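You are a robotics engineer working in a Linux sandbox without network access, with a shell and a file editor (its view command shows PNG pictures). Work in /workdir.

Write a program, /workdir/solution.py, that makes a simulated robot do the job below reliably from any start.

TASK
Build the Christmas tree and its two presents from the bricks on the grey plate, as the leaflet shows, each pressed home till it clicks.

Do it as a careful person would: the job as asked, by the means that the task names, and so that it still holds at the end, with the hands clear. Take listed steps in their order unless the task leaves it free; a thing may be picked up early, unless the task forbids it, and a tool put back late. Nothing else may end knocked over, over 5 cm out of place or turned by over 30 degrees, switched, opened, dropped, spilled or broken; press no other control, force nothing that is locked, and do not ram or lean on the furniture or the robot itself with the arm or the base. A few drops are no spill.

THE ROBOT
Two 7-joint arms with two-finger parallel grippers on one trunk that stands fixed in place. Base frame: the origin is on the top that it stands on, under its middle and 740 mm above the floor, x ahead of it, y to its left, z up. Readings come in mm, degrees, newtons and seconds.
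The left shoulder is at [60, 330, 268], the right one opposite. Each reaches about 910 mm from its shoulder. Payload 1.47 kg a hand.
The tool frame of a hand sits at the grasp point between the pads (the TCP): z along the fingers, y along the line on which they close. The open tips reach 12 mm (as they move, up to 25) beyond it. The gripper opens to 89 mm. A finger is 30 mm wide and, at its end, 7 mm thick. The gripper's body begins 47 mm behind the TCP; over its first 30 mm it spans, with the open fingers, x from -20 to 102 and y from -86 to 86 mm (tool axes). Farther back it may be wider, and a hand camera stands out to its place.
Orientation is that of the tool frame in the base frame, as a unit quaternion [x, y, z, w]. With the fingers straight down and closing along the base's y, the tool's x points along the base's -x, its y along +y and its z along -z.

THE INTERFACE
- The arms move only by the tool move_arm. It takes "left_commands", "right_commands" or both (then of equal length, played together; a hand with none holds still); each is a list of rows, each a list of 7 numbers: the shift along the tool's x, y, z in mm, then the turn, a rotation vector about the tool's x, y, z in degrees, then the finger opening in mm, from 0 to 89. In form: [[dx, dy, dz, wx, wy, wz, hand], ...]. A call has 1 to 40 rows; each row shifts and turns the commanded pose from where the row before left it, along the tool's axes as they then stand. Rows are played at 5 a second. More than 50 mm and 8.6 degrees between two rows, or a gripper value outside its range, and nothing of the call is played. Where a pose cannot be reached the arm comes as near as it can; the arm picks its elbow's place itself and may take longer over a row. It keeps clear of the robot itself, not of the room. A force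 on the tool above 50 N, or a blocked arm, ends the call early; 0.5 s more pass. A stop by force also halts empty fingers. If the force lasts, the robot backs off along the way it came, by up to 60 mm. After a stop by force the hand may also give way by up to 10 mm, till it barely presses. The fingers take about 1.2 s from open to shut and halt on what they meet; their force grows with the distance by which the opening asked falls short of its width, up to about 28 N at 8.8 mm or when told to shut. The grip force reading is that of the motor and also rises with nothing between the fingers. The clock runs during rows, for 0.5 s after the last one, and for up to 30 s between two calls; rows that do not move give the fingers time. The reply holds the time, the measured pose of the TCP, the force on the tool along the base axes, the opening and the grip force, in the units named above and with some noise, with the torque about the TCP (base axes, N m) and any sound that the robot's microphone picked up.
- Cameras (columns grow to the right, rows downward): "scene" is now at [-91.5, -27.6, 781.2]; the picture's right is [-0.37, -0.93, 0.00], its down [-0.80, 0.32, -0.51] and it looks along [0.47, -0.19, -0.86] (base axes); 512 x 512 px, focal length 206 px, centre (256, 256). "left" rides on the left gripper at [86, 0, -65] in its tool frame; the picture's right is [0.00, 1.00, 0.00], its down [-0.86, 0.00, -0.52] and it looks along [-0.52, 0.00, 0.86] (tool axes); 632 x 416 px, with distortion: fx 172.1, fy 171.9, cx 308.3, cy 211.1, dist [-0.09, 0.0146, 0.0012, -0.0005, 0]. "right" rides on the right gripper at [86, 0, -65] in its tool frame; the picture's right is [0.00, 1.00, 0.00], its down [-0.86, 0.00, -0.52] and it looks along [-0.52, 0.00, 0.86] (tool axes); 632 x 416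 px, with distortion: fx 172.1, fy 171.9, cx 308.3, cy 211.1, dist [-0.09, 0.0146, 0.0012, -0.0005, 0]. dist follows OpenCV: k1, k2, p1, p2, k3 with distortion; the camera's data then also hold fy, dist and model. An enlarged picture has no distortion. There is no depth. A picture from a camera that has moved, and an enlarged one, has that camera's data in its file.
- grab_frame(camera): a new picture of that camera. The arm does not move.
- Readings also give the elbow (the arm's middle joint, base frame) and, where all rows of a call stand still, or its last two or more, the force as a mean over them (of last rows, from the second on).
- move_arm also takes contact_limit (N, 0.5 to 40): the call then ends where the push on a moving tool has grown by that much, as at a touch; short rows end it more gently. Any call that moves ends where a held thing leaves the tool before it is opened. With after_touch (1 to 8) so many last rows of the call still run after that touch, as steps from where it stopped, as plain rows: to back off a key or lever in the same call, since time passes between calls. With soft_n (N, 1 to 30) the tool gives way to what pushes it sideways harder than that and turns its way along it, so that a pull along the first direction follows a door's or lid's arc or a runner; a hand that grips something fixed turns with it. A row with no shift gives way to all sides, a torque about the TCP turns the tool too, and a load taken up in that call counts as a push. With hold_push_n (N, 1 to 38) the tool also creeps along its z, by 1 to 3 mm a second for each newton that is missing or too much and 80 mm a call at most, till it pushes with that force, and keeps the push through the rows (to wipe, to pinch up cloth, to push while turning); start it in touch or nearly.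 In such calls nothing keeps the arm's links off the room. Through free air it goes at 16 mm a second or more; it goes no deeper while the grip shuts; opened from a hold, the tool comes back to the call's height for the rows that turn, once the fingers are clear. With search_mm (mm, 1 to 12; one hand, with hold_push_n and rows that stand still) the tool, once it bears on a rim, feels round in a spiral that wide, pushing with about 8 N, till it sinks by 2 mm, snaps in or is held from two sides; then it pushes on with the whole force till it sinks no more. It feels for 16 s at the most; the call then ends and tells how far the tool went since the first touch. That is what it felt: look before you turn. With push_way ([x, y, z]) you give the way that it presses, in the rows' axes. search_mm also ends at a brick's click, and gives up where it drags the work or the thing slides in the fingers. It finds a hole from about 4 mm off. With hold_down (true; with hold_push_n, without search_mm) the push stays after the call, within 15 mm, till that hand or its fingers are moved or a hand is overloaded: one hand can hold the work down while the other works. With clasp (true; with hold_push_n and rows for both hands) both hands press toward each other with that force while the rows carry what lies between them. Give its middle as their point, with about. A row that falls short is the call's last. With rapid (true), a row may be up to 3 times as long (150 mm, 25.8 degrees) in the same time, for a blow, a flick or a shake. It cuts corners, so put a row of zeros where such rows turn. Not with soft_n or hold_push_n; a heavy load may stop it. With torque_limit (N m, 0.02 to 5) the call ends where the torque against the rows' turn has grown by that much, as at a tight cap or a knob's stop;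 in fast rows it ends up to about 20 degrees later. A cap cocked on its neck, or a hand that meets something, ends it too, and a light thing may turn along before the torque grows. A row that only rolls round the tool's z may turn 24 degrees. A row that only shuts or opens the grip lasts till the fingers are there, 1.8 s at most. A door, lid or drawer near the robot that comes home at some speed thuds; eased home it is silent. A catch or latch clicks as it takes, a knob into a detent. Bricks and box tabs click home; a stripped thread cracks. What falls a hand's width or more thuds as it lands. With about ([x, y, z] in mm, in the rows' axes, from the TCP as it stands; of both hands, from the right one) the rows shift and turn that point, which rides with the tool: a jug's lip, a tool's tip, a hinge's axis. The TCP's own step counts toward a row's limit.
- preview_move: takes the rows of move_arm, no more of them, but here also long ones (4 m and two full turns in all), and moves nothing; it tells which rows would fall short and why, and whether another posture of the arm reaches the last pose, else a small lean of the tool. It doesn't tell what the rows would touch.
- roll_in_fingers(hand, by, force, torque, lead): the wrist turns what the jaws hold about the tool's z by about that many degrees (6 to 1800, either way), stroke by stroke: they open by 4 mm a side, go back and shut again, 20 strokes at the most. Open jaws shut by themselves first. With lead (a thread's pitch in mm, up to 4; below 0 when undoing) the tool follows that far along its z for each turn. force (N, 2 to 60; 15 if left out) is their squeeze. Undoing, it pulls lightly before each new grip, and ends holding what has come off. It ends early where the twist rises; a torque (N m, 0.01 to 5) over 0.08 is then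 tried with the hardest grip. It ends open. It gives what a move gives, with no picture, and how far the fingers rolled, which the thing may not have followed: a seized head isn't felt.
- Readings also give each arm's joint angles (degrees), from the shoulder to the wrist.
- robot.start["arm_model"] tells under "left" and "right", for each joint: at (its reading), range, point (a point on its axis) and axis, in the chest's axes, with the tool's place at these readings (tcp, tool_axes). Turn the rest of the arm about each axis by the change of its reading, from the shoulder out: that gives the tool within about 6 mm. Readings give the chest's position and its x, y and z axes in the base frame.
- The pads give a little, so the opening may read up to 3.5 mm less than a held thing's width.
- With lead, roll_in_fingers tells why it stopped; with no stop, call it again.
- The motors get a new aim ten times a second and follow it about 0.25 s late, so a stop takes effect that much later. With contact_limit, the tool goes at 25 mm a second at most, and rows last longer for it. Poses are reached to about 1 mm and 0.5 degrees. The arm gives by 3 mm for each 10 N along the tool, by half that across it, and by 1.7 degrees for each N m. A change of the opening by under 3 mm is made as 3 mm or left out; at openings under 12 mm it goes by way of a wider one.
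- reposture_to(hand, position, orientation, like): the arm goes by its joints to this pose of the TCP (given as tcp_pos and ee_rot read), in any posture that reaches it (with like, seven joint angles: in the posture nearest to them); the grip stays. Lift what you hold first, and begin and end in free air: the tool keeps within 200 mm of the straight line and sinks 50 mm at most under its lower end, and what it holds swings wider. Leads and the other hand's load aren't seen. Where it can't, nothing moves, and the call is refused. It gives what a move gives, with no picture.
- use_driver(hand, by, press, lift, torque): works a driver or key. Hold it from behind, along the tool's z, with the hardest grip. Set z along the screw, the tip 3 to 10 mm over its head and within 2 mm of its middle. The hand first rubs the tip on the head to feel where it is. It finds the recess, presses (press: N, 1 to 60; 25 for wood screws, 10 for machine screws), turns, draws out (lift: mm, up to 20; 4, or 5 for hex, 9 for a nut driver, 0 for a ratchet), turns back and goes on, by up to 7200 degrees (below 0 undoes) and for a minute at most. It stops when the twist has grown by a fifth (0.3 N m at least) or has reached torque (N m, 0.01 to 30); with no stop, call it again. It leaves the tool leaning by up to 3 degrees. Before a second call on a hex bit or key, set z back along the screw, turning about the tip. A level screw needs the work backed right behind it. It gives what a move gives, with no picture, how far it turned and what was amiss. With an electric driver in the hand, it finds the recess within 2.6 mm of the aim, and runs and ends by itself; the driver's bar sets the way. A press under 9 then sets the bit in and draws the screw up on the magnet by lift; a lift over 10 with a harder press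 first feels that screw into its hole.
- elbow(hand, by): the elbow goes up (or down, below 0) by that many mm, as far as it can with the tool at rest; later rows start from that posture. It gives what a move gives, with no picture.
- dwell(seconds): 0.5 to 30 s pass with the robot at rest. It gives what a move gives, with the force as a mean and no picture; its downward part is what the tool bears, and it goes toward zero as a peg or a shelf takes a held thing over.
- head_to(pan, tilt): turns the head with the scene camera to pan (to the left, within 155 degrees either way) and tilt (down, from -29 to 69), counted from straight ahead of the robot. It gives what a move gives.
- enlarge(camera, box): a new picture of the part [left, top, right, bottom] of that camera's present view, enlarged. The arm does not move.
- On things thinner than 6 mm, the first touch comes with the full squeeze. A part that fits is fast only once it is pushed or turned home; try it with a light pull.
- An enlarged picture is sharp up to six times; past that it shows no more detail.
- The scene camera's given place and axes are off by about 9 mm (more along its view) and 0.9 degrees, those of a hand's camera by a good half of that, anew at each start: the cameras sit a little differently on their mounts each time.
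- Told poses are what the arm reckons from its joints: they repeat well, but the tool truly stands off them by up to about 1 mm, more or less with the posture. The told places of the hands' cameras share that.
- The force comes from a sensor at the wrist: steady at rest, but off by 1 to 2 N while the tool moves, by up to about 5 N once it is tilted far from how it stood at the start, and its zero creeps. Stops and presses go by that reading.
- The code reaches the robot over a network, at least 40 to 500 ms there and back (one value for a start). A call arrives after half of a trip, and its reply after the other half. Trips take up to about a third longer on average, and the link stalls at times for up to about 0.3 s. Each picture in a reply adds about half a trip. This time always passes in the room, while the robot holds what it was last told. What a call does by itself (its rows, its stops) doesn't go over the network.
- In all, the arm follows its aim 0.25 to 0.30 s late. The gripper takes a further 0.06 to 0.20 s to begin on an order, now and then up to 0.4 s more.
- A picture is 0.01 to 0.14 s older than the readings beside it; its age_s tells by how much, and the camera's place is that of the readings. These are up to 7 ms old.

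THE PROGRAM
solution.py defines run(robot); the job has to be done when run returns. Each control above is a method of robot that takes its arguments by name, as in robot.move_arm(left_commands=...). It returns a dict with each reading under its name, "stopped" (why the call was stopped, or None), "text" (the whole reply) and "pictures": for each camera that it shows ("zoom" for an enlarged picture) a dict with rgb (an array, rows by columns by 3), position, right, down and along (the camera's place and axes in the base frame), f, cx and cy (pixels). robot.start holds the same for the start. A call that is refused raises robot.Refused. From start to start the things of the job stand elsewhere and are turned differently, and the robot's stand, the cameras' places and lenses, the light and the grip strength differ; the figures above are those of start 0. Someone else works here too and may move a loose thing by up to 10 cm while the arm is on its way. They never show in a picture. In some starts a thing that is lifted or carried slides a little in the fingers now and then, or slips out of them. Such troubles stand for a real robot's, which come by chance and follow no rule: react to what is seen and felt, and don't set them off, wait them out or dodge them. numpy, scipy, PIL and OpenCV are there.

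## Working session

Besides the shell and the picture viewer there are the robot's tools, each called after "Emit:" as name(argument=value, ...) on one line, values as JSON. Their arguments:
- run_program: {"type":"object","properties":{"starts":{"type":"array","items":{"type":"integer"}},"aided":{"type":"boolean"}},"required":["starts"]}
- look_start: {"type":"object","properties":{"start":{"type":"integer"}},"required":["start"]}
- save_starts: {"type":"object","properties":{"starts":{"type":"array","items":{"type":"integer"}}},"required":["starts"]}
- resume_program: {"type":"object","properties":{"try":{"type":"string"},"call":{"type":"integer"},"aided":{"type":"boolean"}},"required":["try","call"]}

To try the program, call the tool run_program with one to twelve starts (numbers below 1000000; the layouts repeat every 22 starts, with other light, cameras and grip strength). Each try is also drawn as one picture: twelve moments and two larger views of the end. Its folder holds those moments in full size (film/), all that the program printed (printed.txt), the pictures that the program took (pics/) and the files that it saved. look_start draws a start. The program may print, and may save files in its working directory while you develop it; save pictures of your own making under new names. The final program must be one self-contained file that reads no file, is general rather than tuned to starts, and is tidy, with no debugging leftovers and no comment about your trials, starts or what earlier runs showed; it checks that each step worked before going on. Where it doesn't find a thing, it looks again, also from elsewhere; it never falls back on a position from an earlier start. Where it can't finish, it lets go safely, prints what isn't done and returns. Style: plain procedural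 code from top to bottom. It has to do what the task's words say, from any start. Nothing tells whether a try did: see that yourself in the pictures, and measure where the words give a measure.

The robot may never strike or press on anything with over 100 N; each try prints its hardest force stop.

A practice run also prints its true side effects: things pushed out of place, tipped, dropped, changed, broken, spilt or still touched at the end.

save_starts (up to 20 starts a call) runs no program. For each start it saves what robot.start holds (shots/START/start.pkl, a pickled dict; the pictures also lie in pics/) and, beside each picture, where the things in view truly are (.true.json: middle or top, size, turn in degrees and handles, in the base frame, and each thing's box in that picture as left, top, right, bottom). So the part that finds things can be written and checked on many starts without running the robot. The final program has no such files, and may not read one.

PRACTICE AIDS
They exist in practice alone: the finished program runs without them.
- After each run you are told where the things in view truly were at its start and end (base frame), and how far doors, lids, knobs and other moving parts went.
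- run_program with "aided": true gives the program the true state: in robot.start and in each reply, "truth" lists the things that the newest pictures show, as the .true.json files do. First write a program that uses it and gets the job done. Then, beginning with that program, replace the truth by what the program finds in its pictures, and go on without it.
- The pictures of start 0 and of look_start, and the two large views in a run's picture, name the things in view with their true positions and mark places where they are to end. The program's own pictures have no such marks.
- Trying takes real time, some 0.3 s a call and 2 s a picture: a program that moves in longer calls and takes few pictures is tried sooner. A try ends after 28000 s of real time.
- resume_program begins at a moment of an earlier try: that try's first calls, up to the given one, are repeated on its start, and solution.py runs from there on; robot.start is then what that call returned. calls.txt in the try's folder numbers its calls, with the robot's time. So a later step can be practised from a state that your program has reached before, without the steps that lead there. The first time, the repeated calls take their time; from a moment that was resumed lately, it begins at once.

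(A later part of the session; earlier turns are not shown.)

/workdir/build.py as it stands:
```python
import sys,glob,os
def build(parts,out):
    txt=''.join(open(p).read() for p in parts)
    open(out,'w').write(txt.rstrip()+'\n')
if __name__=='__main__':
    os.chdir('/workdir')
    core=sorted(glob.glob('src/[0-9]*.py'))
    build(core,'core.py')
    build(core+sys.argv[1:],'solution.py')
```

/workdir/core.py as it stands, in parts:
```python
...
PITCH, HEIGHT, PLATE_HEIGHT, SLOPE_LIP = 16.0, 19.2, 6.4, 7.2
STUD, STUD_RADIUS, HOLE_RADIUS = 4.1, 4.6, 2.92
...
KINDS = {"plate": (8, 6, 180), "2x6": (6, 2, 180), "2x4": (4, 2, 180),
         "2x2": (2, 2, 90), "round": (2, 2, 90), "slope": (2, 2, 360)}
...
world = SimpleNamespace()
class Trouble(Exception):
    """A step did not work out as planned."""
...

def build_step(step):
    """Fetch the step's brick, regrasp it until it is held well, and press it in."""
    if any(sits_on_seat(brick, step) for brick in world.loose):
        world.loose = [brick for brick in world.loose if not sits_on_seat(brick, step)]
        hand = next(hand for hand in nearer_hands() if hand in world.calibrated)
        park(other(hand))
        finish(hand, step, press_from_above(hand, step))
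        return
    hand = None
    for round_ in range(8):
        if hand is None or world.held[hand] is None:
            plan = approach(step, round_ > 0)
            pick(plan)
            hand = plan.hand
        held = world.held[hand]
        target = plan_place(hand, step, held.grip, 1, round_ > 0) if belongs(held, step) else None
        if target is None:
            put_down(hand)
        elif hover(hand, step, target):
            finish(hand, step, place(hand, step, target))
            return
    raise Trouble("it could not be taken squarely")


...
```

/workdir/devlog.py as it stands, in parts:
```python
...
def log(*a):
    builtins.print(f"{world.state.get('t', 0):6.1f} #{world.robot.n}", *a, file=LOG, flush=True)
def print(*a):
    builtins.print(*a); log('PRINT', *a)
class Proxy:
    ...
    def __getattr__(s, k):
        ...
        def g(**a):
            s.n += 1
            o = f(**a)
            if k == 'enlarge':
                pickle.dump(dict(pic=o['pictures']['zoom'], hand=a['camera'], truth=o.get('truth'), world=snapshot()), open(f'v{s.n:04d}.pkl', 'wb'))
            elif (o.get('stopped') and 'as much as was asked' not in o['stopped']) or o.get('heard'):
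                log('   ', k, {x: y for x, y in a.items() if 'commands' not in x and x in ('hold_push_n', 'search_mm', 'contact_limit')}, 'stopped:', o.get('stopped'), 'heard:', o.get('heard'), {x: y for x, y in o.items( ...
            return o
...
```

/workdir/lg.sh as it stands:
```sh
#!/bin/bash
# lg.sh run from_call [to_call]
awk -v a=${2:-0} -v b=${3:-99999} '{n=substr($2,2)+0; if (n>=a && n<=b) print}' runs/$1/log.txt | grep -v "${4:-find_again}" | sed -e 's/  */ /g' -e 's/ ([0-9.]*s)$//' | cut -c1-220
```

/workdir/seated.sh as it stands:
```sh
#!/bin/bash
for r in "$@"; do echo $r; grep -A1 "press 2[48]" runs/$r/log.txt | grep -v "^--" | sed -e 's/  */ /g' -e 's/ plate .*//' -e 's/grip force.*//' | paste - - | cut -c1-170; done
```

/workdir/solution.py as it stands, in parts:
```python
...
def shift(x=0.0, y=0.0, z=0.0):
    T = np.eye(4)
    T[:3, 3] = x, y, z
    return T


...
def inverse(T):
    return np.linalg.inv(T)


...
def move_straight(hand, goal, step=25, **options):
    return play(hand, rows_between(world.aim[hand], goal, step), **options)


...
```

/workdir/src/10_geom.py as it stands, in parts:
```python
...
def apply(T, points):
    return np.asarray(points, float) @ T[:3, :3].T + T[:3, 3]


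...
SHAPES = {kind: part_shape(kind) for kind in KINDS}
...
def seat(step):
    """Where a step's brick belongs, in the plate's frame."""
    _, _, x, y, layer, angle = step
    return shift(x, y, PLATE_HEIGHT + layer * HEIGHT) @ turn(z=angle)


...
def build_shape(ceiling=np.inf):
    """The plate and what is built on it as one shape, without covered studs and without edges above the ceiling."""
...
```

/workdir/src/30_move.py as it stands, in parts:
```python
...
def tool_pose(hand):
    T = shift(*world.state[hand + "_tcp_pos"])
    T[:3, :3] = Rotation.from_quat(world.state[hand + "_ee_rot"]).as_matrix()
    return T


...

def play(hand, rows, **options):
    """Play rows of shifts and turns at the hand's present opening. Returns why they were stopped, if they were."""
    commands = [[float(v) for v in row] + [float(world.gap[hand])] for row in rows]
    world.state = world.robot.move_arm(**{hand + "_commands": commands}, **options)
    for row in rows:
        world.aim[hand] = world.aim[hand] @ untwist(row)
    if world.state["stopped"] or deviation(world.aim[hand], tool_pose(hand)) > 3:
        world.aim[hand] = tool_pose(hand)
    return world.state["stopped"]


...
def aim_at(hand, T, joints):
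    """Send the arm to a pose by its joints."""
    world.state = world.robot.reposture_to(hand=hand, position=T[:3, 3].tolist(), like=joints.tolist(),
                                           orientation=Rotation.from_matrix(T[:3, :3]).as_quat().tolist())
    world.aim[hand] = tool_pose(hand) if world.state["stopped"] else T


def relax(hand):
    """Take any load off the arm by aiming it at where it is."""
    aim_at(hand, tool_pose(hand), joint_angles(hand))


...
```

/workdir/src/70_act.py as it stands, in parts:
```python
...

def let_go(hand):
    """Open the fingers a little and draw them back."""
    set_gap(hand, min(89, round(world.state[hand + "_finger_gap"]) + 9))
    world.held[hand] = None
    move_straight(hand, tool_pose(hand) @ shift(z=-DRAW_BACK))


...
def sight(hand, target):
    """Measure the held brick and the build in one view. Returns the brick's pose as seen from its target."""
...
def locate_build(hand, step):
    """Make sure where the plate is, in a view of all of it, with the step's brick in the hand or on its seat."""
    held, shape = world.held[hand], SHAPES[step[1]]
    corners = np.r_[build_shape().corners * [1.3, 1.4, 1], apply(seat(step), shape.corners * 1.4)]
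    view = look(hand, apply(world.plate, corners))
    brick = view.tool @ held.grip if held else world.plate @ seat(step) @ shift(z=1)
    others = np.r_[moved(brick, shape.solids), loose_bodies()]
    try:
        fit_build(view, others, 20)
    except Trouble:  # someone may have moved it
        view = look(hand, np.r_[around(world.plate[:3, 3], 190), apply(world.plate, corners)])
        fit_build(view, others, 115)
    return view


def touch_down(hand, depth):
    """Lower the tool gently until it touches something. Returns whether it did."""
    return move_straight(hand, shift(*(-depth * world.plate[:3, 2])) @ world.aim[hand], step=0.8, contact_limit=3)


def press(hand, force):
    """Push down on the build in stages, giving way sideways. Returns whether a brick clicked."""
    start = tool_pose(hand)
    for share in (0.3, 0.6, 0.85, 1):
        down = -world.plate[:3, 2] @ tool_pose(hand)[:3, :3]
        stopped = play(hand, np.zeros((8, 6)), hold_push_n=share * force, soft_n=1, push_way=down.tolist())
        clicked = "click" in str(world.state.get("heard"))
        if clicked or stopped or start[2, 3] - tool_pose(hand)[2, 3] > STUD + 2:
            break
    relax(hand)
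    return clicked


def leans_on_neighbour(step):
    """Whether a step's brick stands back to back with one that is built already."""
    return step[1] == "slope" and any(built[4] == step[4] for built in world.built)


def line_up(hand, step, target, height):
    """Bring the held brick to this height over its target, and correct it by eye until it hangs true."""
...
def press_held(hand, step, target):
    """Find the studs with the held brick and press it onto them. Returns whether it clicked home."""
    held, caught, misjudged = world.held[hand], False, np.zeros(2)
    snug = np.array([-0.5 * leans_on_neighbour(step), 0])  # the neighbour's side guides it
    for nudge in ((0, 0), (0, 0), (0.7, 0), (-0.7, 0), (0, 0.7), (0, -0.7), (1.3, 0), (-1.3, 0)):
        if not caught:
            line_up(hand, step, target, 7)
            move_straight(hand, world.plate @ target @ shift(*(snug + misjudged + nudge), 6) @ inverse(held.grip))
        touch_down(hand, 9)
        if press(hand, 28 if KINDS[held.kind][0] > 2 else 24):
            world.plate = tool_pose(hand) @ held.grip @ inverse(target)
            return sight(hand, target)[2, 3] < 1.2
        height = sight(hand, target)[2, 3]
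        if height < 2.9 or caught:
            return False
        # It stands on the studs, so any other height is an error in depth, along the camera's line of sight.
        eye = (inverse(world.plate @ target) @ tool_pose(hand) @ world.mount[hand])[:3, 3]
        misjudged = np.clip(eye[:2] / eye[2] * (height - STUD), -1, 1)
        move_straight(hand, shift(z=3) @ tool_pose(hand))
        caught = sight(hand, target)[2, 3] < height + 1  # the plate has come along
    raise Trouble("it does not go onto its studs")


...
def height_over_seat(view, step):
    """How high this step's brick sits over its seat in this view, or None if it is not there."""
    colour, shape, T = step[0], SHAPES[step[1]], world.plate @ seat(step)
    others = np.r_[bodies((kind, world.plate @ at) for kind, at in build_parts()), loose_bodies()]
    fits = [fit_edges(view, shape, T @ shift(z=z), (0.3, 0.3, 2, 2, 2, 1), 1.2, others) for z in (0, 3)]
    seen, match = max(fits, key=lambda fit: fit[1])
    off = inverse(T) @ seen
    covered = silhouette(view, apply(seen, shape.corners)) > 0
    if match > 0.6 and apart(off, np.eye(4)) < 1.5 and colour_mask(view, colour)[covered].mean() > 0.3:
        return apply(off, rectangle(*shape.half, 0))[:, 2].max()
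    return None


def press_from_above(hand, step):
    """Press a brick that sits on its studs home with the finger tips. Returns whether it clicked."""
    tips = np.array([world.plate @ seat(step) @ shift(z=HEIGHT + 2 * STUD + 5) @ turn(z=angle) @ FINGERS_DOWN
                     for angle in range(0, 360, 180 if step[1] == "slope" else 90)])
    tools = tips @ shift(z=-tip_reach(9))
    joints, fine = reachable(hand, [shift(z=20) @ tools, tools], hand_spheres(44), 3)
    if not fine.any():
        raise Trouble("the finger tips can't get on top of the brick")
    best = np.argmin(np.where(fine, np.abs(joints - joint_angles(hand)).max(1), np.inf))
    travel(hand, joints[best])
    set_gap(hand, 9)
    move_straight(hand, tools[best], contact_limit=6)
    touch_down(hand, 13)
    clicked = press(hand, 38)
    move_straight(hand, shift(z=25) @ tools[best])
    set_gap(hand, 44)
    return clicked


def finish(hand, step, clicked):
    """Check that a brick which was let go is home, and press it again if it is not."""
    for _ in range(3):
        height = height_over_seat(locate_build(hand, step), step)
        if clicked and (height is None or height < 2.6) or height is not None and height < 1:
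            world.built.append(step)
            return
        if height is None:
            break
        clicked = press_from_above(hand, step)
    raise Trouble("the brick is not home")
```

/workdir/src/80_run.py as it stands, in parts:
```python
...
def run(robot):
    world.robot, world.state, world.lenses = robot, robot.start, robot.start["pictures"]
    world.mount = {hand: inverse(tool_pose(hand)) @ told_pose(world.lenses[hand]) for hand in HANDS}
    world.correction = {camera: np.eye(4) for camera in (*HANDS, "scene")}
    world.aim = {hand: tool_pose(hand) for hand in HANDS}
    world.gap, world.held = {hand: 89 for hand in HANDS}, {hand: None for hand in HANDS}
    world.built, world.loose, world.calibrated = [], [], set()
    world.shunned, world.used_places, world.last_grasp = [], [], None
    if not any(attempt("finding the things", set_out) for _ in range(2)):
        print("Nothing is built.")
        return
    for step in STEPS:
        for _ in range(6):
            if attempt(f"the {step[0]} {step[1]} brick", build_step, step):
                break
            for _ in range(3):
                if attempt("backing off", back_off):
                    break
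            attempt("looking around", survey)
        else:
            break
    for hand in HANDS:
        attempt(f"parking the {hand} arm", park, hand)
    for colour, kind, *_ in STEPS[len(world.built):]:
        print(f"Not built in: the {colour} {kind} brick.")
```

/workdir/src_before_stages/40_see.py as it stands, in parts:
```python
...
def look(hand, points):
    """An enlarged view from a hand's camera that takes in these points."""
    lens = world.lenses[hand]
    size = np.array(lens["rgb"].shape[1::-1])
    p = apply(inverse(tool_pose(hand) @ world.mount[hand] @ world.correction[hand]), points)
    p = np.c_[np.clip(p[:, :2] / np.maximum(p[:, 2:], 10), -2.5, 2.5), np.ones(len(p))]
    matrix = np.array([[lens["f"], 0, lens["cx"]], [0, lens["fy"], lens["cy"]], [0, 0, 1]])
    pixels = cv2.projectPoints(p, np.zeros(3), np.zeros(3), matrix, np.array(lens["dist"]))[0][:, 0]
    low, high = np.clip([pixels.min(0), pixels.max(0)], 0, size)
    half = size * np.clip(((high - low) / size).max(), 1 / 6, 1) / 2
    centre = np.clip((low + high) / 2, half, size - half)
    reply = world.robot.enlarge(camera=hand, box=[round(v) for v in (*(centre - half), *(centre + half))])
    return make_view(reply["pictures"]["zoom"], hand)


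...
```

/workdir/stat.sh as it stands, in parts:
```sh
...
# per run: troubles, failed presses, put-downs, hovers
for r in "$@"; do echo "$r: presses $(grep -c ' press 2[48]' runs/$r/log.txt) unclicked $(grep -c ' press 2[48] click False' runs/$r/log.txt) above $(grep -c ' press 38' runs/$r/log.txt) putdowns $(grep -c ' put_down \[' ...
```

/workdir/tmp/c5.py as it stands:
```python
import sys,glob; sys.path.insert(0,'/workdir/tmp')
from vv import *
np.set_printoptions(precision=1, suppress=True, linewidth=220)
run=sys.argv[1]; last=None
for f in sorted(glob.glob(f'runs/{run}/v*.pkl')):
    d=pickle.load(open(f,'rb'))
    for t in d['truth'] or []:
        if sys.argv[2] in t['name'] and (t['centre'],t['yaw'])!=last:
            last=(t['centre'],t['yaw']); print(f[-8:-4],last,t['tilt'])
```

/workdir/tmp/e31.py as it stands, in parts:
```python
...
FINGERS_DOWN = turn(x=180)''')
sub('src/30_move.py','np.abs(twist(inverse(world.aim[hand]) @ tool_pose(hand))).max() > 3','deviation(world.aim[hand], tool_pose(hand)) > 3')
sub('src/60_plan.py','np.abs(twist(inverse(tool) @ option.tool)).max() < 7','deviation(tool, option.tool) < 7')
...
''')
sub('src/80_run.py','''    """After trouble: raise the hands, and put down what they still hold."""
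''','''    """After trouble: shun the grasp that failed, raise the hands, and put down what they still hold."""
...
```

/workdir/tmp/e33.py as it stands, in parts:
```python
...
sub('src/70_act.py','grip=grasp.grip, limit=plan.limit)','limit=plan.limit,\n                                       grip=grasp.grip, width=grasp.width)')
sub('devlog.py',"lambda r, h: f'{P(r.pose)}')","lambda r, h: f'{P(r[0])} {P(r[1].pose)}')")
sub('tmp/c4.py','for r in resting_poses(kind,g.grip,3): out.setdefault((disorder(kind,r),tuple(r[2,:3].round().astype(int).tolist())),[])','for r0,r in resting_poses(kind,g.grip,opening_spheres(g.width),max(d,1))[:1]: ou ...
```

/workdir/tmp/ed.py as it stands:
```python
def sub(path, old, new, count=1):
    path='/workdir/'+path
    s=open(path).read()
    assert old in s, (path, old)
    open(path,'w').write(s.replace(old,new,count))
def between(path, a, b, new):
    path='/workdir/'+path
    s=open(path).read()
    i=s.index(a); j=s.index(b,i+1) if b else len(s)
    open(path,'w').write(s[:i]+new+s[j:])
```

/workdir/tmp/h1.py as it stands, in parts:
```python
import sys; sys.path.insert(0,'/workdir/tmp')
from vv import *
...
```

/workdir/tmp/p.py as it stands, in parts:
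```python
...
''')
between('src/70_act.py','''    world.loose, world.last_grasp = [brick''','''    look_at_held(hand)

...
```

```bash
cd /workdir && cat > tmp/p1.py <<'E'
import sys; sys.path.insert(0,'/workdir/tmp')
from ed import *
sub('src/30_move.py','''def play(hand, rows''','''def listen(reply):
    """Count the clicks that a reply tells of, less the pops of bricks that came off again."""
    heard = str(reply.get("heard"))
    world.clicks += heard.count("click") - heard.count("pop")
    return reply


def play(hand, rows''')
sub('src/30_move.py','''world.state = world.robot.move_arm(**{hand + "_commands": commands}, **options)''','''world.state = listen(world.robot.move_arm(**{hand + "_commands": commands}, **options))''')
sub('src/30_move.py','''    world.state = world.robot.reposture_to(hand=hand, position=T[:3, 3].tolist(), like=joints.tolist(),
                                           orientation=Rotation.from_matrix(T[:3, :3]).as_quat().tolist())
''','''    world.state = listen(world.robot.reposture_to(hand=hand, position=T[:3, 3].tolist(), like=joints.tolist(),
                                                  orientation=Rotation.from_matrix(T[:3, :3]).as_quat().tolist()))
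''')
sub('src/40_see.py','''reply = world.robot.enlarge(camera=hand, box=[round(v) for v in (*(centre - half), *(centre + half))])''','''reply = listen(world.robot.enlarge(camera=hand, box=[round(v) for v in (*(centre - half), *(centre + half))]))''')
between('src/70_act.py','def press(hand, force)','def leans_on_neighbour','''def press(hand, forces):
    """Push down on the build with these forces in turn, giving way sideways. Returns whether a brick clicked."""
    start, world.clicks = tool_pose(hand), 0
    for force in forces:
        down = -world.plate[:3, 2] @ tool_pose(hand)[:3, :3]
        stopped = play(hand, np.zeros((8, 6)), hold_push_n=force, soft_n=1, push_way=down.tolist())
        if world.clicks > 0 or stopped or start[2, 3] - tool_pose(hand)[2, 3] > STUD + 2:
            break
    relax(hand)
    return world.clicks > 0


''')
sub('src/70_act.py','''if press(hand, 28 if KINDS[held.kind][0] > 2 else 24):''','''if press(hand, (8, 17, 24, 28) if KINDS[held.kind][0] > 2 else (7, 14.5, 20.5)):''')
sub('src/70_act.py','''    let_go(hand)
    return clicked
''','''    let_go(hand)
    return clicked
''')
sub('src/70_act.py','''[covered].mean() > 0.3:''','''[covered].mean() > 0.12:''')
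sub('src/70_act.py','''clicked = press(hand, 38)''','''clicked = press(hand, (11, 23, 32, 38))''')
between('src/70_act.py','def finish(',None,'''def finish(hand, step, clicked):
    """Check that a brick which was let go has clicked and sits on its seat, and press it again until it does."""
    height = height_over_seat(locate_build(hand, step), step)
    for presses in range(4):
        clicked &= world.clicks > 0
        if (clicked and (height is None or height < 2.6)) or (presses > 1 and height is not None and height < 1):
            world.built.append(step)
            return
        if height is None or presses == 3:
            raise Trouble("the brick is not home")
        clicked = press_from_above(hand, step)
        height = height_over_seat(locate_build(hand, step), step)


''')
sub('src/80_run.py','''world.shunned, world.used_places, world.last_grasp = [], [], None''','''world.shunned, world.used_places, world.last_grasp, world.clicks = [], [], None, 0''')
E
python3 tmp/p1.py; tail -30 src/70_act.py
```

```text
                     for angle in range(0, 360, 180 if step[1] == "slope" else 90)])
    tools = tips @ shift(z=-tip_reach(9))
    joints, fine = reachable(hand, [shift(z=20) @ tools, tools], hand_spheres(44), 3)
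    if not fine.any():
        raise Trouble("the finger tips can't get on top of the brick")
    best = np.argmin(np.where(fine, np.abs(joints - joint_angles(hand)).max(1), np.inf))
    travel(hand, joints[best])
    set_gap(hand, 9)
    move_straight(hand, tools[best], contact_limit=6)
    touch_down(hand, 13)
    clicked = press(hand, (11, 23, 32, 38))
    move_straight(hand, shift(z=25) @ tools[best])
    set_gap(hand, 44)
    return clicked


def finish(hand, step, clicked):
    """Check that a brick which was let go has clicked and sits on its seat, and press it again until it does."""
    height = height_over_seat(locate_build(hand, step), step)
    for presses in range(4):
        clicked &= world.clicks > 0
        if (clicked and (height is None or height < 2.6)) or (presses > 1 and height is not None and height < 1):
            world.built.append(step)
            return
        if height is None or presses == 3:
            raise Trouble("the brick is not home")
        clicked = press_from_above(hand, step)
        height = height_over_seat(locate_build(hand, step), step)
```

```bash
cd /workdir && cat > tmp/p2.py <<'E'
import sys; sys.path.insert(0,'/workdir/tmp')
from ed import *
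between('src/70_act.py','def finish(',None,'''def finish(hand, step, clicked):
    """Check that a brick which was let go has clicked and sits on its seat, and press it again if not."""
    for presses in range(3):
        height = height_over_seat(locate_build(hand, step), step)
        if clicked and world.clicks > 0 and (height is None or height < 2.6):
            break
        if height is None or (presses == 2 and height > 1):
            raise Trouble("the brick is not home")
        if presses < 2:
            clicked = press_from_above(hand, step)
    else:
        print(f"The {step[0]} {step[1]} brick is pressed right down, but it was not heard to click.")
    world.built.append(step)


''')
sub('devlog.py',"""            if k == 'enlarge':
""","""            if k == 'enlarge':
                if o.get('heard'): log('ENLARGE heard:', o['heard'], '{')
""")
E
python3 tmp/p2.py
cat > above.py <<'E'

# ---- development only: always press from above
def press_held(hand, step, target):
    held = world.held[hand]
    line_up(hand, step, target, 7)
    move_straight(hand, world.plate @ target @ shift(-0.5 * leans_on_neighbour(step), 0, 6) @ inverse(held.grip))
    touch_down(hand, 9)
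    press(hand, (6,))
    sight(hand, target)
    return False
E
python3 build.py devlog.py above.py; grep -n "^def run\|^_run" solution.py; tail -c 300 src/70_act.py | cat -A | tail -4
```

```text
1617:def run(robot):
1705:_run = run
1706:def run(robot):
        print(f"The {step[0]} {step[1]} brick is pressed right down, but it was not heard to click.")$
    world.built.append(step)$
$
$
```

Emit:
run_program(starts=[105,1,8], aided=true)

```text
start 105: the program ran to its end; ended at 746 s after 446 calls; force stops 0; side effects: none; picture: runs/034_start105/film.png
truly, at the start (base frame, mm): grey base plate middle [482.0, -206.0, 15.0], turned 0.0 degrees; red two-by-four brick middle [182.0, -203.0, 22.0], turned 168.0 degrees; green two-by-six brick middle [649.0, -271.0, 22.0], turned 1.0 degrees; orange two-by-two brick middle [298.0, -159.0, 22.0], turned -152.0 degrees; green two-by-two sloped brick middle [345.0, -267.0, 22.0], turned -7.0 degrees; green two-by-two sloped brick middle [233.0, -124.0, 22.0], turned 177.0 degrees; green two-by-four brick middle [699.0, -202.0, 22.0], turned -2.0 degrees; green two-by-two sloped brick middle [615.0, -198.0, 22.0], turned -3.0 degrees; green two-by-two sloped brick middle [613.0, -131.0, 22.0], turned -178.0 degrees; green two-by-two brick middle [116.0, -216.0, 12.0], turned 6.0 degrees; yellow round brick middle [124.0, -139.0, 12.0], turned 103.0 degrees; blue two-by-two brick middle [677.0, -373.0, 12.0], turned -76.0 degrees; red two-by-two brick middle [445.0, -299.0, 22.0], turned -175.0 degrees; brick tree leaflet middle [578.0, 121.0, 133.0], turned -7.0 degrees; brick board middle [480.0, -205.0, 5.0], turned 0.0 degrees
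truly, at the end (base frame, mm): grey base plate middle [484.0, -206.0, 15.0], turned 0.0 degrees; red two-by-four brick middle [484.0, -190.0, 28.0], turned -180.0 degrees; green two-by-six brick middle [484.0, -190.0, 47.0], turned 0.0 degrees; orange two-by-two brick middle [484.0, -190.0, 67.0], turned -180.0 degrees; green two-by-two sloped brick middle [500.0, -190.0, 105.0], turned 0.0 degrees; green two-by-two sloped brick middle [468.0, -190.0, 105.0], turned -180.0 degrees; green two-by-four brick middle [484.0, -190.0, 86.0], turned 0.0 degrees; green two-by-two sloped brick middle [516.0, -190.0, 66.0], turned 0.0 degrees; green two-by-two sloped brick middle [452.0, -190.0, 67.0], turned -180.0 degrees; green two-by-two brick middle [484.0, -190.0, 124.0], turned 0.0 degrees; yellow round brick middle [484.0, -190.0, 144.0], turned 0.0 degrees; blue two-by-two brick middle [436.0, -238.0, 28.0], turned -90.0 degrees; red two-by-two brick middle [532.0, -238.0, 28.0], turned 90.0 degrees

start 1: the program ran to its end; ended at 708 s after 459 calls; force stops 0; side effects: none; picture: runs/034_start1/film.png
truly, at the start (base frame, mm): grey base plate middle [483.0, -209.0, 15.0], turned 0.0 degrees; red two-by-four brick middle [214.0, -209.0, 22.0], turned 1.0 degrees; green two-by-six brick middle [691.0, -370.0, 18.0], turned -21.0 degrees; orange two-by-two brick middle [332.0, -92.0, 22.0], turned 146.0 degrees; green two-by-two sloped brick middle [316.0, -225.0, 22.0], turned -128.0 degrees; green two-by-two sloped brick middle [289.0, -154.0, 22.0], turned 59.0 degrees; green two-by-four brick middle [701.0, -202.0, 22.0], turned -2.0 degrees; green two-by-two sloped brick middle [617.0, -199.0, 22.0], turned -2.0 degrees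; green two-by-two sloped brick middle [613.0, -132.0, 22.0], turned -177.0 degrees; green two-by-two brick middle [187.0, -303.0, 22.0], turned 160.0 degrees; yellow round brick middle [137.0, -237.0, 17.0], turned -127.0 degrees; blue two-by-two brick middle [781.0, -215.0, 22.0], turned 71.0 degrees; red two-by-two brick middle [267.0, -278.0, 22.0], turned -177.0 degrees; brick tree leaflet middle [447.0, 104.0, 133.0], turned 2.0 degrees; brick board middle [482.0, -208.0, 5.0], turned 1.0 degrees
truly, at the end (base frame, mm): grey base plate middle [485.0, -207.0, 15.0], turned -1.0 degrees; red two-by-four brick middle [485.0, -192.0, 28.0], turned -1.0 degrees; green two-by-six brick middle [485.0, -192.0, 47.0], turned -1.0 degrees; orange two-by-two brick middle [485.0, -192.0, 67.0], turned 89.0 degrees; green two-by-two sloped brick middle [501.0, -192.0, 105.0], turned -1.0 degrees; green two-by-two sloped brick middle [469.0, -191.0, 105.0], turned 179.0 degrees; green two-by-four brick middle [485.0, -191.0, 86.0], turned -1.0 degrees; green two-by-two sloped brick middle [517.0, -192.0, 67.0], turned -1.0 degrees; green two-by-two sloped brick middle [453.0, -191.0, 67.0], turned 179.0 degrees; green two-by-two brick middle [485.0, -191.0, 124.0], turned 89.0 degrees; yellow round brick middle [485.0, -191.0, 143.0], turned 179.0 degrees; blue two-by-two brick middle [436.0, -239.0, 28.0], turned 179.0 degrees; red two-by-two brick middle [532.0, -241.0, 28.0], turned 89.0 degrees
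Trouble with the green 2x2 brick: the fingers did not close on the brick.

start 8: the program ran to its end; ended at 581 s after 460 calls; force stops 0; side effects: none; picture: runs/034_start8/film.png
truly, at the start (base frame, mm): grey base plate middle [516.0, 204.0, 15.0], turned 180.0 degrees; red two-by-four brick middle [903.0, 224.0, 12.0], turned -140.0 degrees; green two-by-six brick middle [334.0, 322.0, 22.0], turned 4.0 degrees; orange two-by-two brick middle [667.0, 47.0, 18.0], turned -129.0 degrees; green two-by-two sloped brick middle [622.0, 287.0, 22.0], turned 43.0 degrees; green two-by-two sloped brick middle [733.0, 131.0, 22.0], turned 2.0 degrees; green two-by-four brick middle [239.0, 365.0, 16.0], turned -5.0 degrees; green two-by-two sloped brick middle [383.0, 196.0, 22.0], turned 177.0 degrees; green two-by-two sloped brick middle [386.0, 129.0, 22.0], turned 2.0 degrees; green two-by-two brick middle [771.0, 291.0, 22.0], turned -102.0 degrees; yellow round brick middle [798.0, 167.0, 22.0], turned -58.0 degrees; blue two-by-two brick middle [235.0, 300.0, 22.0], turned -38.0 degrees; red two-by-two brick middle [710.0, 271.0, 22.0], turned 32.0 degrees; brick tree leaflet middle [483.0, -103.0, 133.0], turned -179.0 degrees; brick board middle [518.0, 203.0, 5.0], turned 180.0 degrees
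truly, at the end (base frame, mm): grey base plate middle [517.0, 202.0, 15.0], turned -179.0 degrees; red two-by-four brick middle [517.0, 186.0, 28.0], turned -179.0 degrees; green two-by-six brick middle [518.0, 186.0, 47.0], turned 1.0 degrees; orange two-by-two brick middle [518.0, 186.0, 67.0], turned -89.0 degrees; green two-by-two sloped brick middle [550.0, 187.0, 66.0], turned 1.0 degrees; green two-by-two sloped brick middle [534.0, 187.0, 105.0], turned 1.0 degrees; green two-by-four brick middle [518.0, 186.0, 86.0], turned 1.0 degrees; green two-by-two sloped brick middle [486.0, 186.0, 67.0], turned -179.0 degrees; green two-by-two sloped brick middle [502.0, 186.0, 105.0], turned -179.0 degrees; green two-by-two brick middle [518.0, 186.0, 124.0], turned -89.0 degrees; yellow round brick middle [518.0, 186.0, 143.0], turned -89.0 degrees; blue two-by-two brick middle [565.0, 235.0, 28.0], turned 1.0 degrees; red two-by-two brick middle [469.0, 234.0, 28.0], turned 91.0 degrees
```

```bash
cd /workdir && for r in 034_start105 034_start1 034_start8; do echo $r; grep -E "heard|height_over|press_from_above|DONE|PRINT|ENLARGE" runs/$r/log.txt | sed -e 's/  */ /g' -e "s/move_arm {'hold_push_n': //" -e 's/stopped: None//' | awk '{ $1=""; $2=""; printf "%s |", substr($0,1,34) } /DONE/ {print ""}' | sed -e 's/height_over_seat/h/g' -e 's/press_from_above/PFA/g' -e 's/build_step//' | cut -c1-220; done
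```

```text
034_start105
  h 3.2802039354480 |  23} heard: click {} [[-2.5, 0.2, |  PFA True (0.0s) |  h 0.0413592161519 |   DONE ('red', '2x4') ( |
  h 3.1584498567540 |  23} heard: click {} [[-1.3, -0.5 |  PFA True (0.0s) |  h 0.1420879882053 |   DONE ('green', '2x6') |
  h 2.7761795867832 |  11} heard: click {} [[-1.1, 0.1, |  PFA True (0.0s) |  h -0.174048378886 |   DONE ('orange', '2x2' |
  h 2.8090611967378 |  11} heard: click {} [[-2.5, -1.5 |  PFA True (0.0s) |  h -0.365337562805 |   DONE ('green', 'slope |
  h 2.8005071076804 |  23} heard: click {} [[-1.6, 0.5, |  PFA True (0.0s) |  h -0.050576701158 |   DONE ('green', 'slope |
  h 3.3947318385671 |  23} heard: click {} [[0.1, 0.7,  |  PFA True (0.0s) |  h 0.1317951239765 |   DONE ('green', '2x4') |
  h 2.8918612873912 |  11} heard: click {} [[-1.7, 0.0, |  PFA True (0.0s) |  h 0.0279773531199 |   DONE ('green', 'slope |
  h 3.0384871597728 |  23} heard: click {} [[-1.9, -0.3 |  PFA True (0.0s) |  h 0.0137887073317 |   DONE ('green', 'slope |
  h 2.9549845236931 |  11} heard: click {} [[-1.8, -0.6 |  PFA True (0.0s) |  h 0.0736530086410 |   DONE ('green', '2x2') |
  h 2.8582343323200 |  11} heard: click {} [[-1.7, -1.1 |  PFA True (0.0s) |  h 0.1205287338970 |   DONE ('yellow', 'roun |
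  h 3.0833416258852 |  11} heard: click {} [[-2.8, -0.4 |  PFA True (0.1s) |  h 0.6494355743934 |   DONE ('red', '2x2') ( |
  h 2.8172338556527 |  11} heard: click {} [[-2.4, -0.2 |  PFA True (0.1s) |  h 0.2506472185493 |   DONE ('blue', '2x2')  |
034_start1
  h 3.1617999331636 |  23} heard: click {} [[-1.8, -0.7 |  PFA True (0.0s) |  h 0.0560668795873 |   DONE ('red', '2x4') ( |
  h 2.9408984783788 |  23} heard: click {} [[-1.6, -0.4 |  PFA True (0.0s) |  h -0.172123596365 |   DONE ('green', '2x6') |
  h 2.7665546963093 |  11} heard: click {} [[-0.7, 0.2, |  PFA True (0.0s) |  h -0.194212323153 |   DONE ('orange', '2x2' |
  h 2.9816221690418 |  11} heard: click {} [[-0.6, -1.0 |  PFA True (0.0s) |  h 0.6877416794681 |   DONE ('green', 'slope |
  h 3.1751865443425 |  23} heard: click {} [[-1.7, -1.0 |  PFA True (0.0s) |  h -0.022671401345 |   DONE ('green', 'slope |
  h 3.3322005623185 |  23} heard: click {} [[-0.4, -0.2 |  PFA True (0.0s) |  h -0.305396201643 |   DONE ('green', '2x4') |
  h 2.9650767481081 |  11} heard: click {} [[0.2, 0.4,  |  PFA True (0.0s) |  h 0.3866906685922 |   DONE ('green', 'slope |
  h 4.0328123291782 |  23} heard: click {} [[-1.4, -0.8 |  PFA True (0.0s) |  h -0.035394336040 |   DONE ('green', 'slope |
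  PRINT Trouble with the green 2x2 |  h 3.0987950820134 |  23} heard: click {} [[-0.1, -0.2 |  PFA True (0.0s) |  h 0.2502269911066 |   DONE ('green', '2x2') |
  h 3.1651452350595 |  23} heard: click {} [[-0.6, 0.9, |  PFA True (0.0s) |  h 0.0936079518263 |   DONE ('yellow', 'roun |
  h 3.4463058681312 |  11} heard: click {} [[-1.2, -0.3 |  PFA True (0.0s) |  h 0.8529422164432 |   DONE ('red', '2x2') ( |
  h 4.6965818359564 |  23} heard: click {} [[-0.5, 0.3, |  reposture_to {} stopped: stopped |  PFA True (0.0s) |  h 2.4670223929606 |   DONE ('blue', '2x2')  |
034_start8
  h 3.3693867945804 |  23} heard: click {} [[0.5, 0.0,  |  PFA True (0.0s) |  h 0.2147068833823 |   DONE ('red', '2x4') ( |
  h 3.4306562533447 |  23} heard: click {} [[-0.3, 0.1, |  PFA True (0.0s) |  h -0.051898814889 |   DONE ('green', '2x6') |
  h 3.6403612942422 |  11} heard: click {} [[-0.3, -0.1 |  PFA True (0.0s) |  h 0.6356917508391 |   DONE ('orange', '2x2' |
  h 3.0435186786590 |  23} heard: click {} [[-1.2, 0.7, |  PFA True (0.0s) |  h 0.2833230978915 |   DONE ('green', 'slope |
  h 2.6081626830112 |  11} heard: click {} [[-0.5, 0.2, |  PFA True (0.0s) |  h -0.129298805066 |   DONE ('green', 'slope |
  h 3.1893711136726 |  23} heard: click {} [[-0.2, 0.4, |  PFA True (0.0s) |  h -0.033664672755 |   DONE ('green', '2x4') |
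  h 3.0491860462398 |  23} heard: click {} [[-2.4, 0.1, |  PFA True (0.0s) |  h 0.3239096518077 |   DONE ('green', 'slope |
  h 2.9075927221651 |  11} heard: click {} [[-0.3, 0.5, |  PFA True (0.0s) |  h -0.021078983085 |   DONE ('green', 'slope |
  h 2.8124194662157 |  11} heard: click {} [[-0.4, 0.4, |  PFA True (0.0s) |  h 0.2884724893811 |   DONE ('green', '2x2') |
  h 3.0878393294615 |  11} heard: click {} [[-0.3, 0.5, |  PFA True (0.0s) |  h -0.057853977998 |   DONE ('yellow', 'roun |
  h 3.5124697663210 |  11} heard: click {} [[-1.0, 0.1, |  PFA True (0.1s) |  h 0.4582170927266 |   DONE ('red', '2x2') ( |
  h 3.8546742780280 |  PFA False (0.1s) |  h 4.1923566428251 |  11} heard: click {} [[-1.1, 0.0, |  PFA True (0.0s) |  h 0.3112008837611 |   DONE ('blue', '2x2')  |
```

```bash
cd /workdir && ./lg.sh 034_start1 425 460 'find_again|identify' ; ./lg.sh 034_start8 425 460 'find_again|identify|search_build'; python3 tmp/c5.py 034_start1 'blue' | tail -5;  python3 tmp/c5.py 034_start1 'plate' | tail -5
```

```text
 659.2 #429 look_at_held [ -5.73 -0.05 35.51 8.94 -9.68 -88.98] 0.88 gap 31.7
 663.0 #431 search_build [ 484.4 -207.5 10.3 -1.4 0.1] 0.85
 663.0 #431 locate_build [ 484.4 -207.5 10.3 -1.4 0.1] 0.85
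 663.0 #432 sight off [ -0.42 1.28 149.49 -0.15 0.53 0.11] m [0.8, 0.85] grip [ -6.09 -0.12 35.87 8.92 -9.78 -88.99] plate [ 484.1 -207.5 10.7 -1.5 0. ]
 665.4 #434 sight off [ 0.31 0.33 150.37 0.02 -0.04 0.16] m [0.78, 0.85] grip [ -6.17 -0.07 35.91 8.81 -9.77 -89.06] plate [ 484.8 -207.2 10.6 -1.6 0. ]
 672.4 #436 sight off [ 0.98 0. 8.07 0.24 -0.02 0.2 ] m [0.8, 0.91] grip [ -5.98 -0.12 35.73 8.86 -9.86 -89.13] plate [ 485. -207.2 9.8 -1.5 0.1]
 673.9 #438 sight off [-0.21 0.42 7.27 0.31 0.08 0.18] m [0.77, 0.9] grip [ -5.92 -0.17 35.67 8.88 -9.9 -89.11] plate [ 484.7 -207.3 9.7 -1.5 0.2]
 677.3 #440 touch_down True [ -0.18 -0.54 3.47 0.11 -0.5 -179.9 ]
 680.7 #442 press (6,) click False grip force 27.7
 680.7 #443 sight off [ 0.12 0.21 2.61 0. -0.16 -0.16] m [0.77, 0.91] grip [ -5.93 -0.16 35.72 8.77 -9.82 -89.06] plate [ 484.9 -207.4 9.8 -1.4 0.2]
 683.9 #446 search_build [ 484.8 -207.4 9.8 -1.4 1.4] 0.74
 683.9 #446 locate_build [ 484.8 -207.4 9.8 -1.4 1.4] 0.72
 683.9 #446 height_over_seat 4.696581835956456 [0.8, 0.81]
 693.2 #451 touch_down True None
 695.6 #453 move_arm {'hold_push_n': 23} stopped: None heard: click {} [[-0.5, 0.3, 23.7]]
 698.1 #454 reposture_to {} stopped: stopped (right hand): the held thing left the tool; the commanded pose is now the measured one heard: None {} []
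 699.4 #454 press (11, 23, 32, 38) click True grip force 0.1
 702.2 #456 press_from_above True
 702.2 #457 search_build [ 484.8 -207.3 9.6 -1.2 1.3] 0.82
 702.2 #457 locate_build [ 484.8 -207.3 9.6 -1.2 1.3] 0.82
 702.2 #457 height_over_seat 2.4670223929606827 [0.77, 0.77]
 702.2 #457 build_step DONE ('blue', '2x2')
 526.3 #425 sight off [ 0.14 -0.25 150.91 0.33 0.02 0.26] m [0.82, 0.88] grip [-4.32 0.09 34.18 -0.06 0.3 0.02] plate [ 516.7 200.8 10.5 -179.3 0.2]
 532.9 #427 sight off [-0.37 -0.45 7.69 -0.21 0.17 -0.33] m [0.86, 0.86] grip [-4.15 0.1 34. -0.09 0.25 0.1 ] plate [ 516.9 201.3 10.3 -179.3 0.2]
 536.1 #429 touch_down True [ 0.16 -0.4 3.37 -0.16 0.05 -90. ]
 539.1 #431 press (6,) click False grip force 28.2
 539.1 #432 sight off [ 0.27 -0.29 3.58 0.12 0.4 0.04] m [0.83, 0.87] grip [-4.09 0.1 33.98 -0.1 0.34 0.07] plate [ 516.9 201.4 10.3 -179.3 0.2]
 541.4 #435 search_build [ 516.9 201.1 10.5 -179.3 0.5] 0.79
 541.4 #435 locate_build [ 516.9 201.2 10.5 -179.3 0.3] 0.79
 541.4 #435 height_over_seat 3.854674278028041 [0.77, 0.78]
 550.0 #440 touch_down True None
 559.6 #445 press (11, 23, 32, 38) click False grip force 0.0
 562.0 #447 press_from_above False
 562.0 #448 search_build [ 517.1 201. 10.6 -179.2 0.5] 0.80
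 562.0 #448 locate_build [ 517.1 201. 10.6 -179.2 0.5] 0.8
 562.0 #448 height_over_seat 4.192356642825128 [0.79, 0.79]
 570.5 #453 touch_down True None
 570.5 #454 move_arm {'hold_push_n': 11} stopped: None heard: click {} [[-1.1, 0.0, 10.1]]
 573.5 #455 press (11, 23, 32, 38) click True grip force 0.4
 575.9 #457 press_from_above True
 575.9 #458 search_build [ 517.3 201.3 10.5 -179.4 0.3] 0.82
 575.9 #458 locate_build [ 517.3 201.3 10.5 -179.4 0.3] 0.82
 575.9 #458 height_over_seat 0.31120088376118527 [0.81, 0.81]
 575.9 #458 build_step DONE ('blue', '2x2')
0434 ([436.0, -238.0, 180.0], 179.0) 0
0436 ([435.0, -238.0, 36.0], 179.0) 0
0438 ([436.0, -239.0, 36.0], 179.0) 0
0443 ([436.0, -239.0, 31.0], 179.0) 0
0457 ([436.0, -239.0, 28.0], 179.0) 0
0275 ([485.0, -208.0, 15.0], -1.0) 0
0322 ([484.0, -207.0, 15.0], -1.0) 0
0384 ([485.0, -207.0, 15.0], -1.0) 0
0443 ([485.0, -208.0, 15.0], -1.0) 0
0457 ([485.0, -207.0, 15.0], -1.0) 0
```

```bash
cd /workdir && python3 tmp/vv.py -o 034_start1 443 446 457 034_start8 448
```

```text
(no output)
```

View /workdir/tmp/a.png

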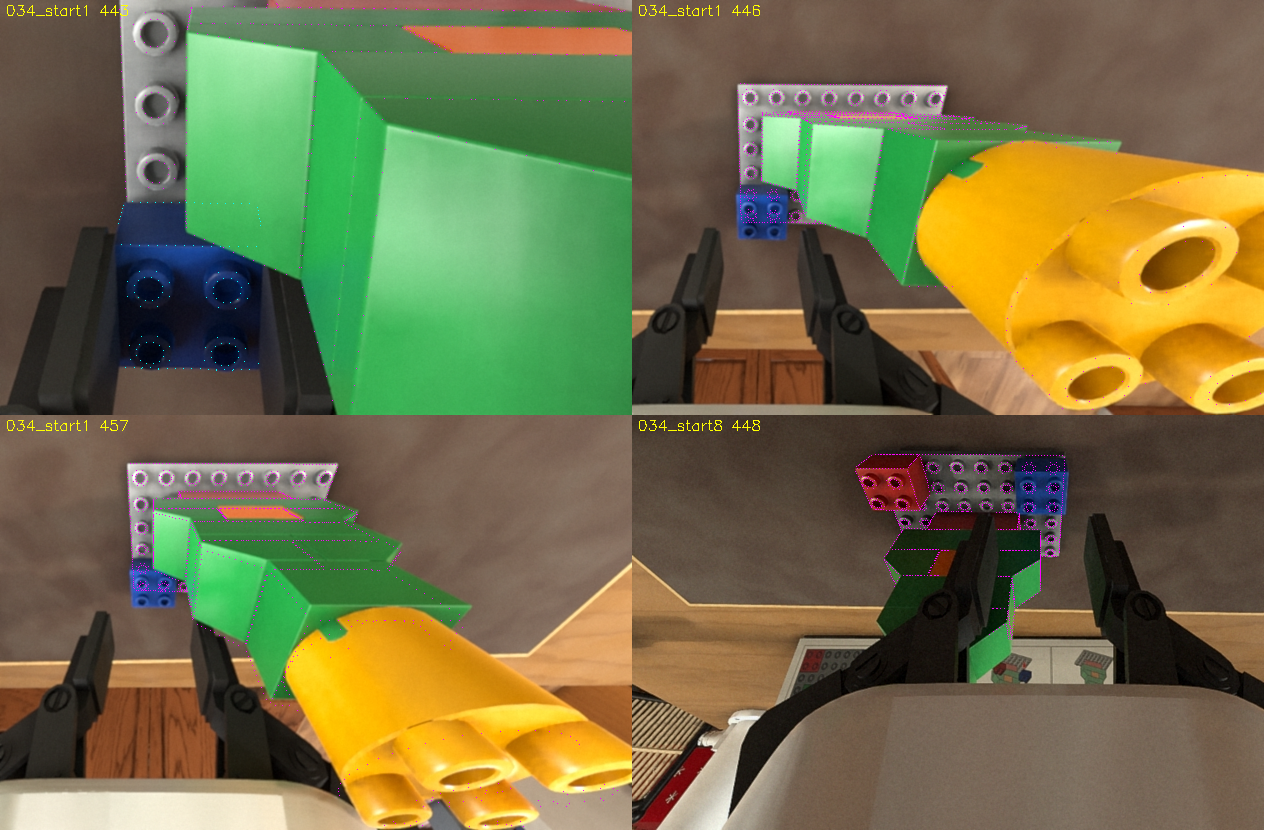

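```bash
cd /workdir && cat > tmp/p3.py <<'E'
import sys; sys.path.insert(0,'/workdir/tmp')
from ed import *
sub('src/70_act.py','''    """Make sure where the plate is, in a view of all of it, with the step's brick in the hand or on its seat."""
    held, shape = world.held[hand], SHAPES[step[1]]
    corners = np.r_[build_shape().corners * [1.3, 1.4, 1], apply(seat(step), shape.corners * 1.4)]
''','''    """Make sure where the plate is, in a view of all of it, with the step's brick in the hand or on its seat."""
    held, shape, corners = world.held[hand], SHAPES[step[1]], build_shape().corners
    corners = np.r_[corners[corners[:, 2] < seat(step)[2, 3] + 2 * HEIGHT] * [1.3, 1.4, 1],
                    apply(seat(step), shape.corners * 1.4)]
''')
E
python3 tmp/p3.py; python3 build.py devlog.py; sed -i 's/ press 2\[48\]/ press ([78],/g; s/ press 38/ press (11,/' stat.sh seated.sh; cat stat.sh
```

```text
#!/bin/bash
# per run: troubles, failed presses, put-downs, hovers
for r in "$@"; do echo "$r: presses $(grep -c ' press ([78],' runs/$r/log.txt) unclicked $(grep -c ' press ([78], click False' runs/$r/log.txt) above $(grep -c ' press (11,' runs/$r/log.txt) putdowns $(grep -c ' put_down \[' runs/$r/log.txt) hover $(grep -c 'NOT AS' runs/$r/log.txt) calib $(grep -c ' calibrate' runs/$r/log.txt) done $(grep -c 'DONE' runs/$r/log.txt) end $(tail -1 runs/$r/log.txt | awk '{print $1}')"; grep -E "PRINT|stopped: [^N]|heard: [^cN]" runs/$r/log.txt | sed -e 's/  */ /g' | cut -c1-170; done
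```

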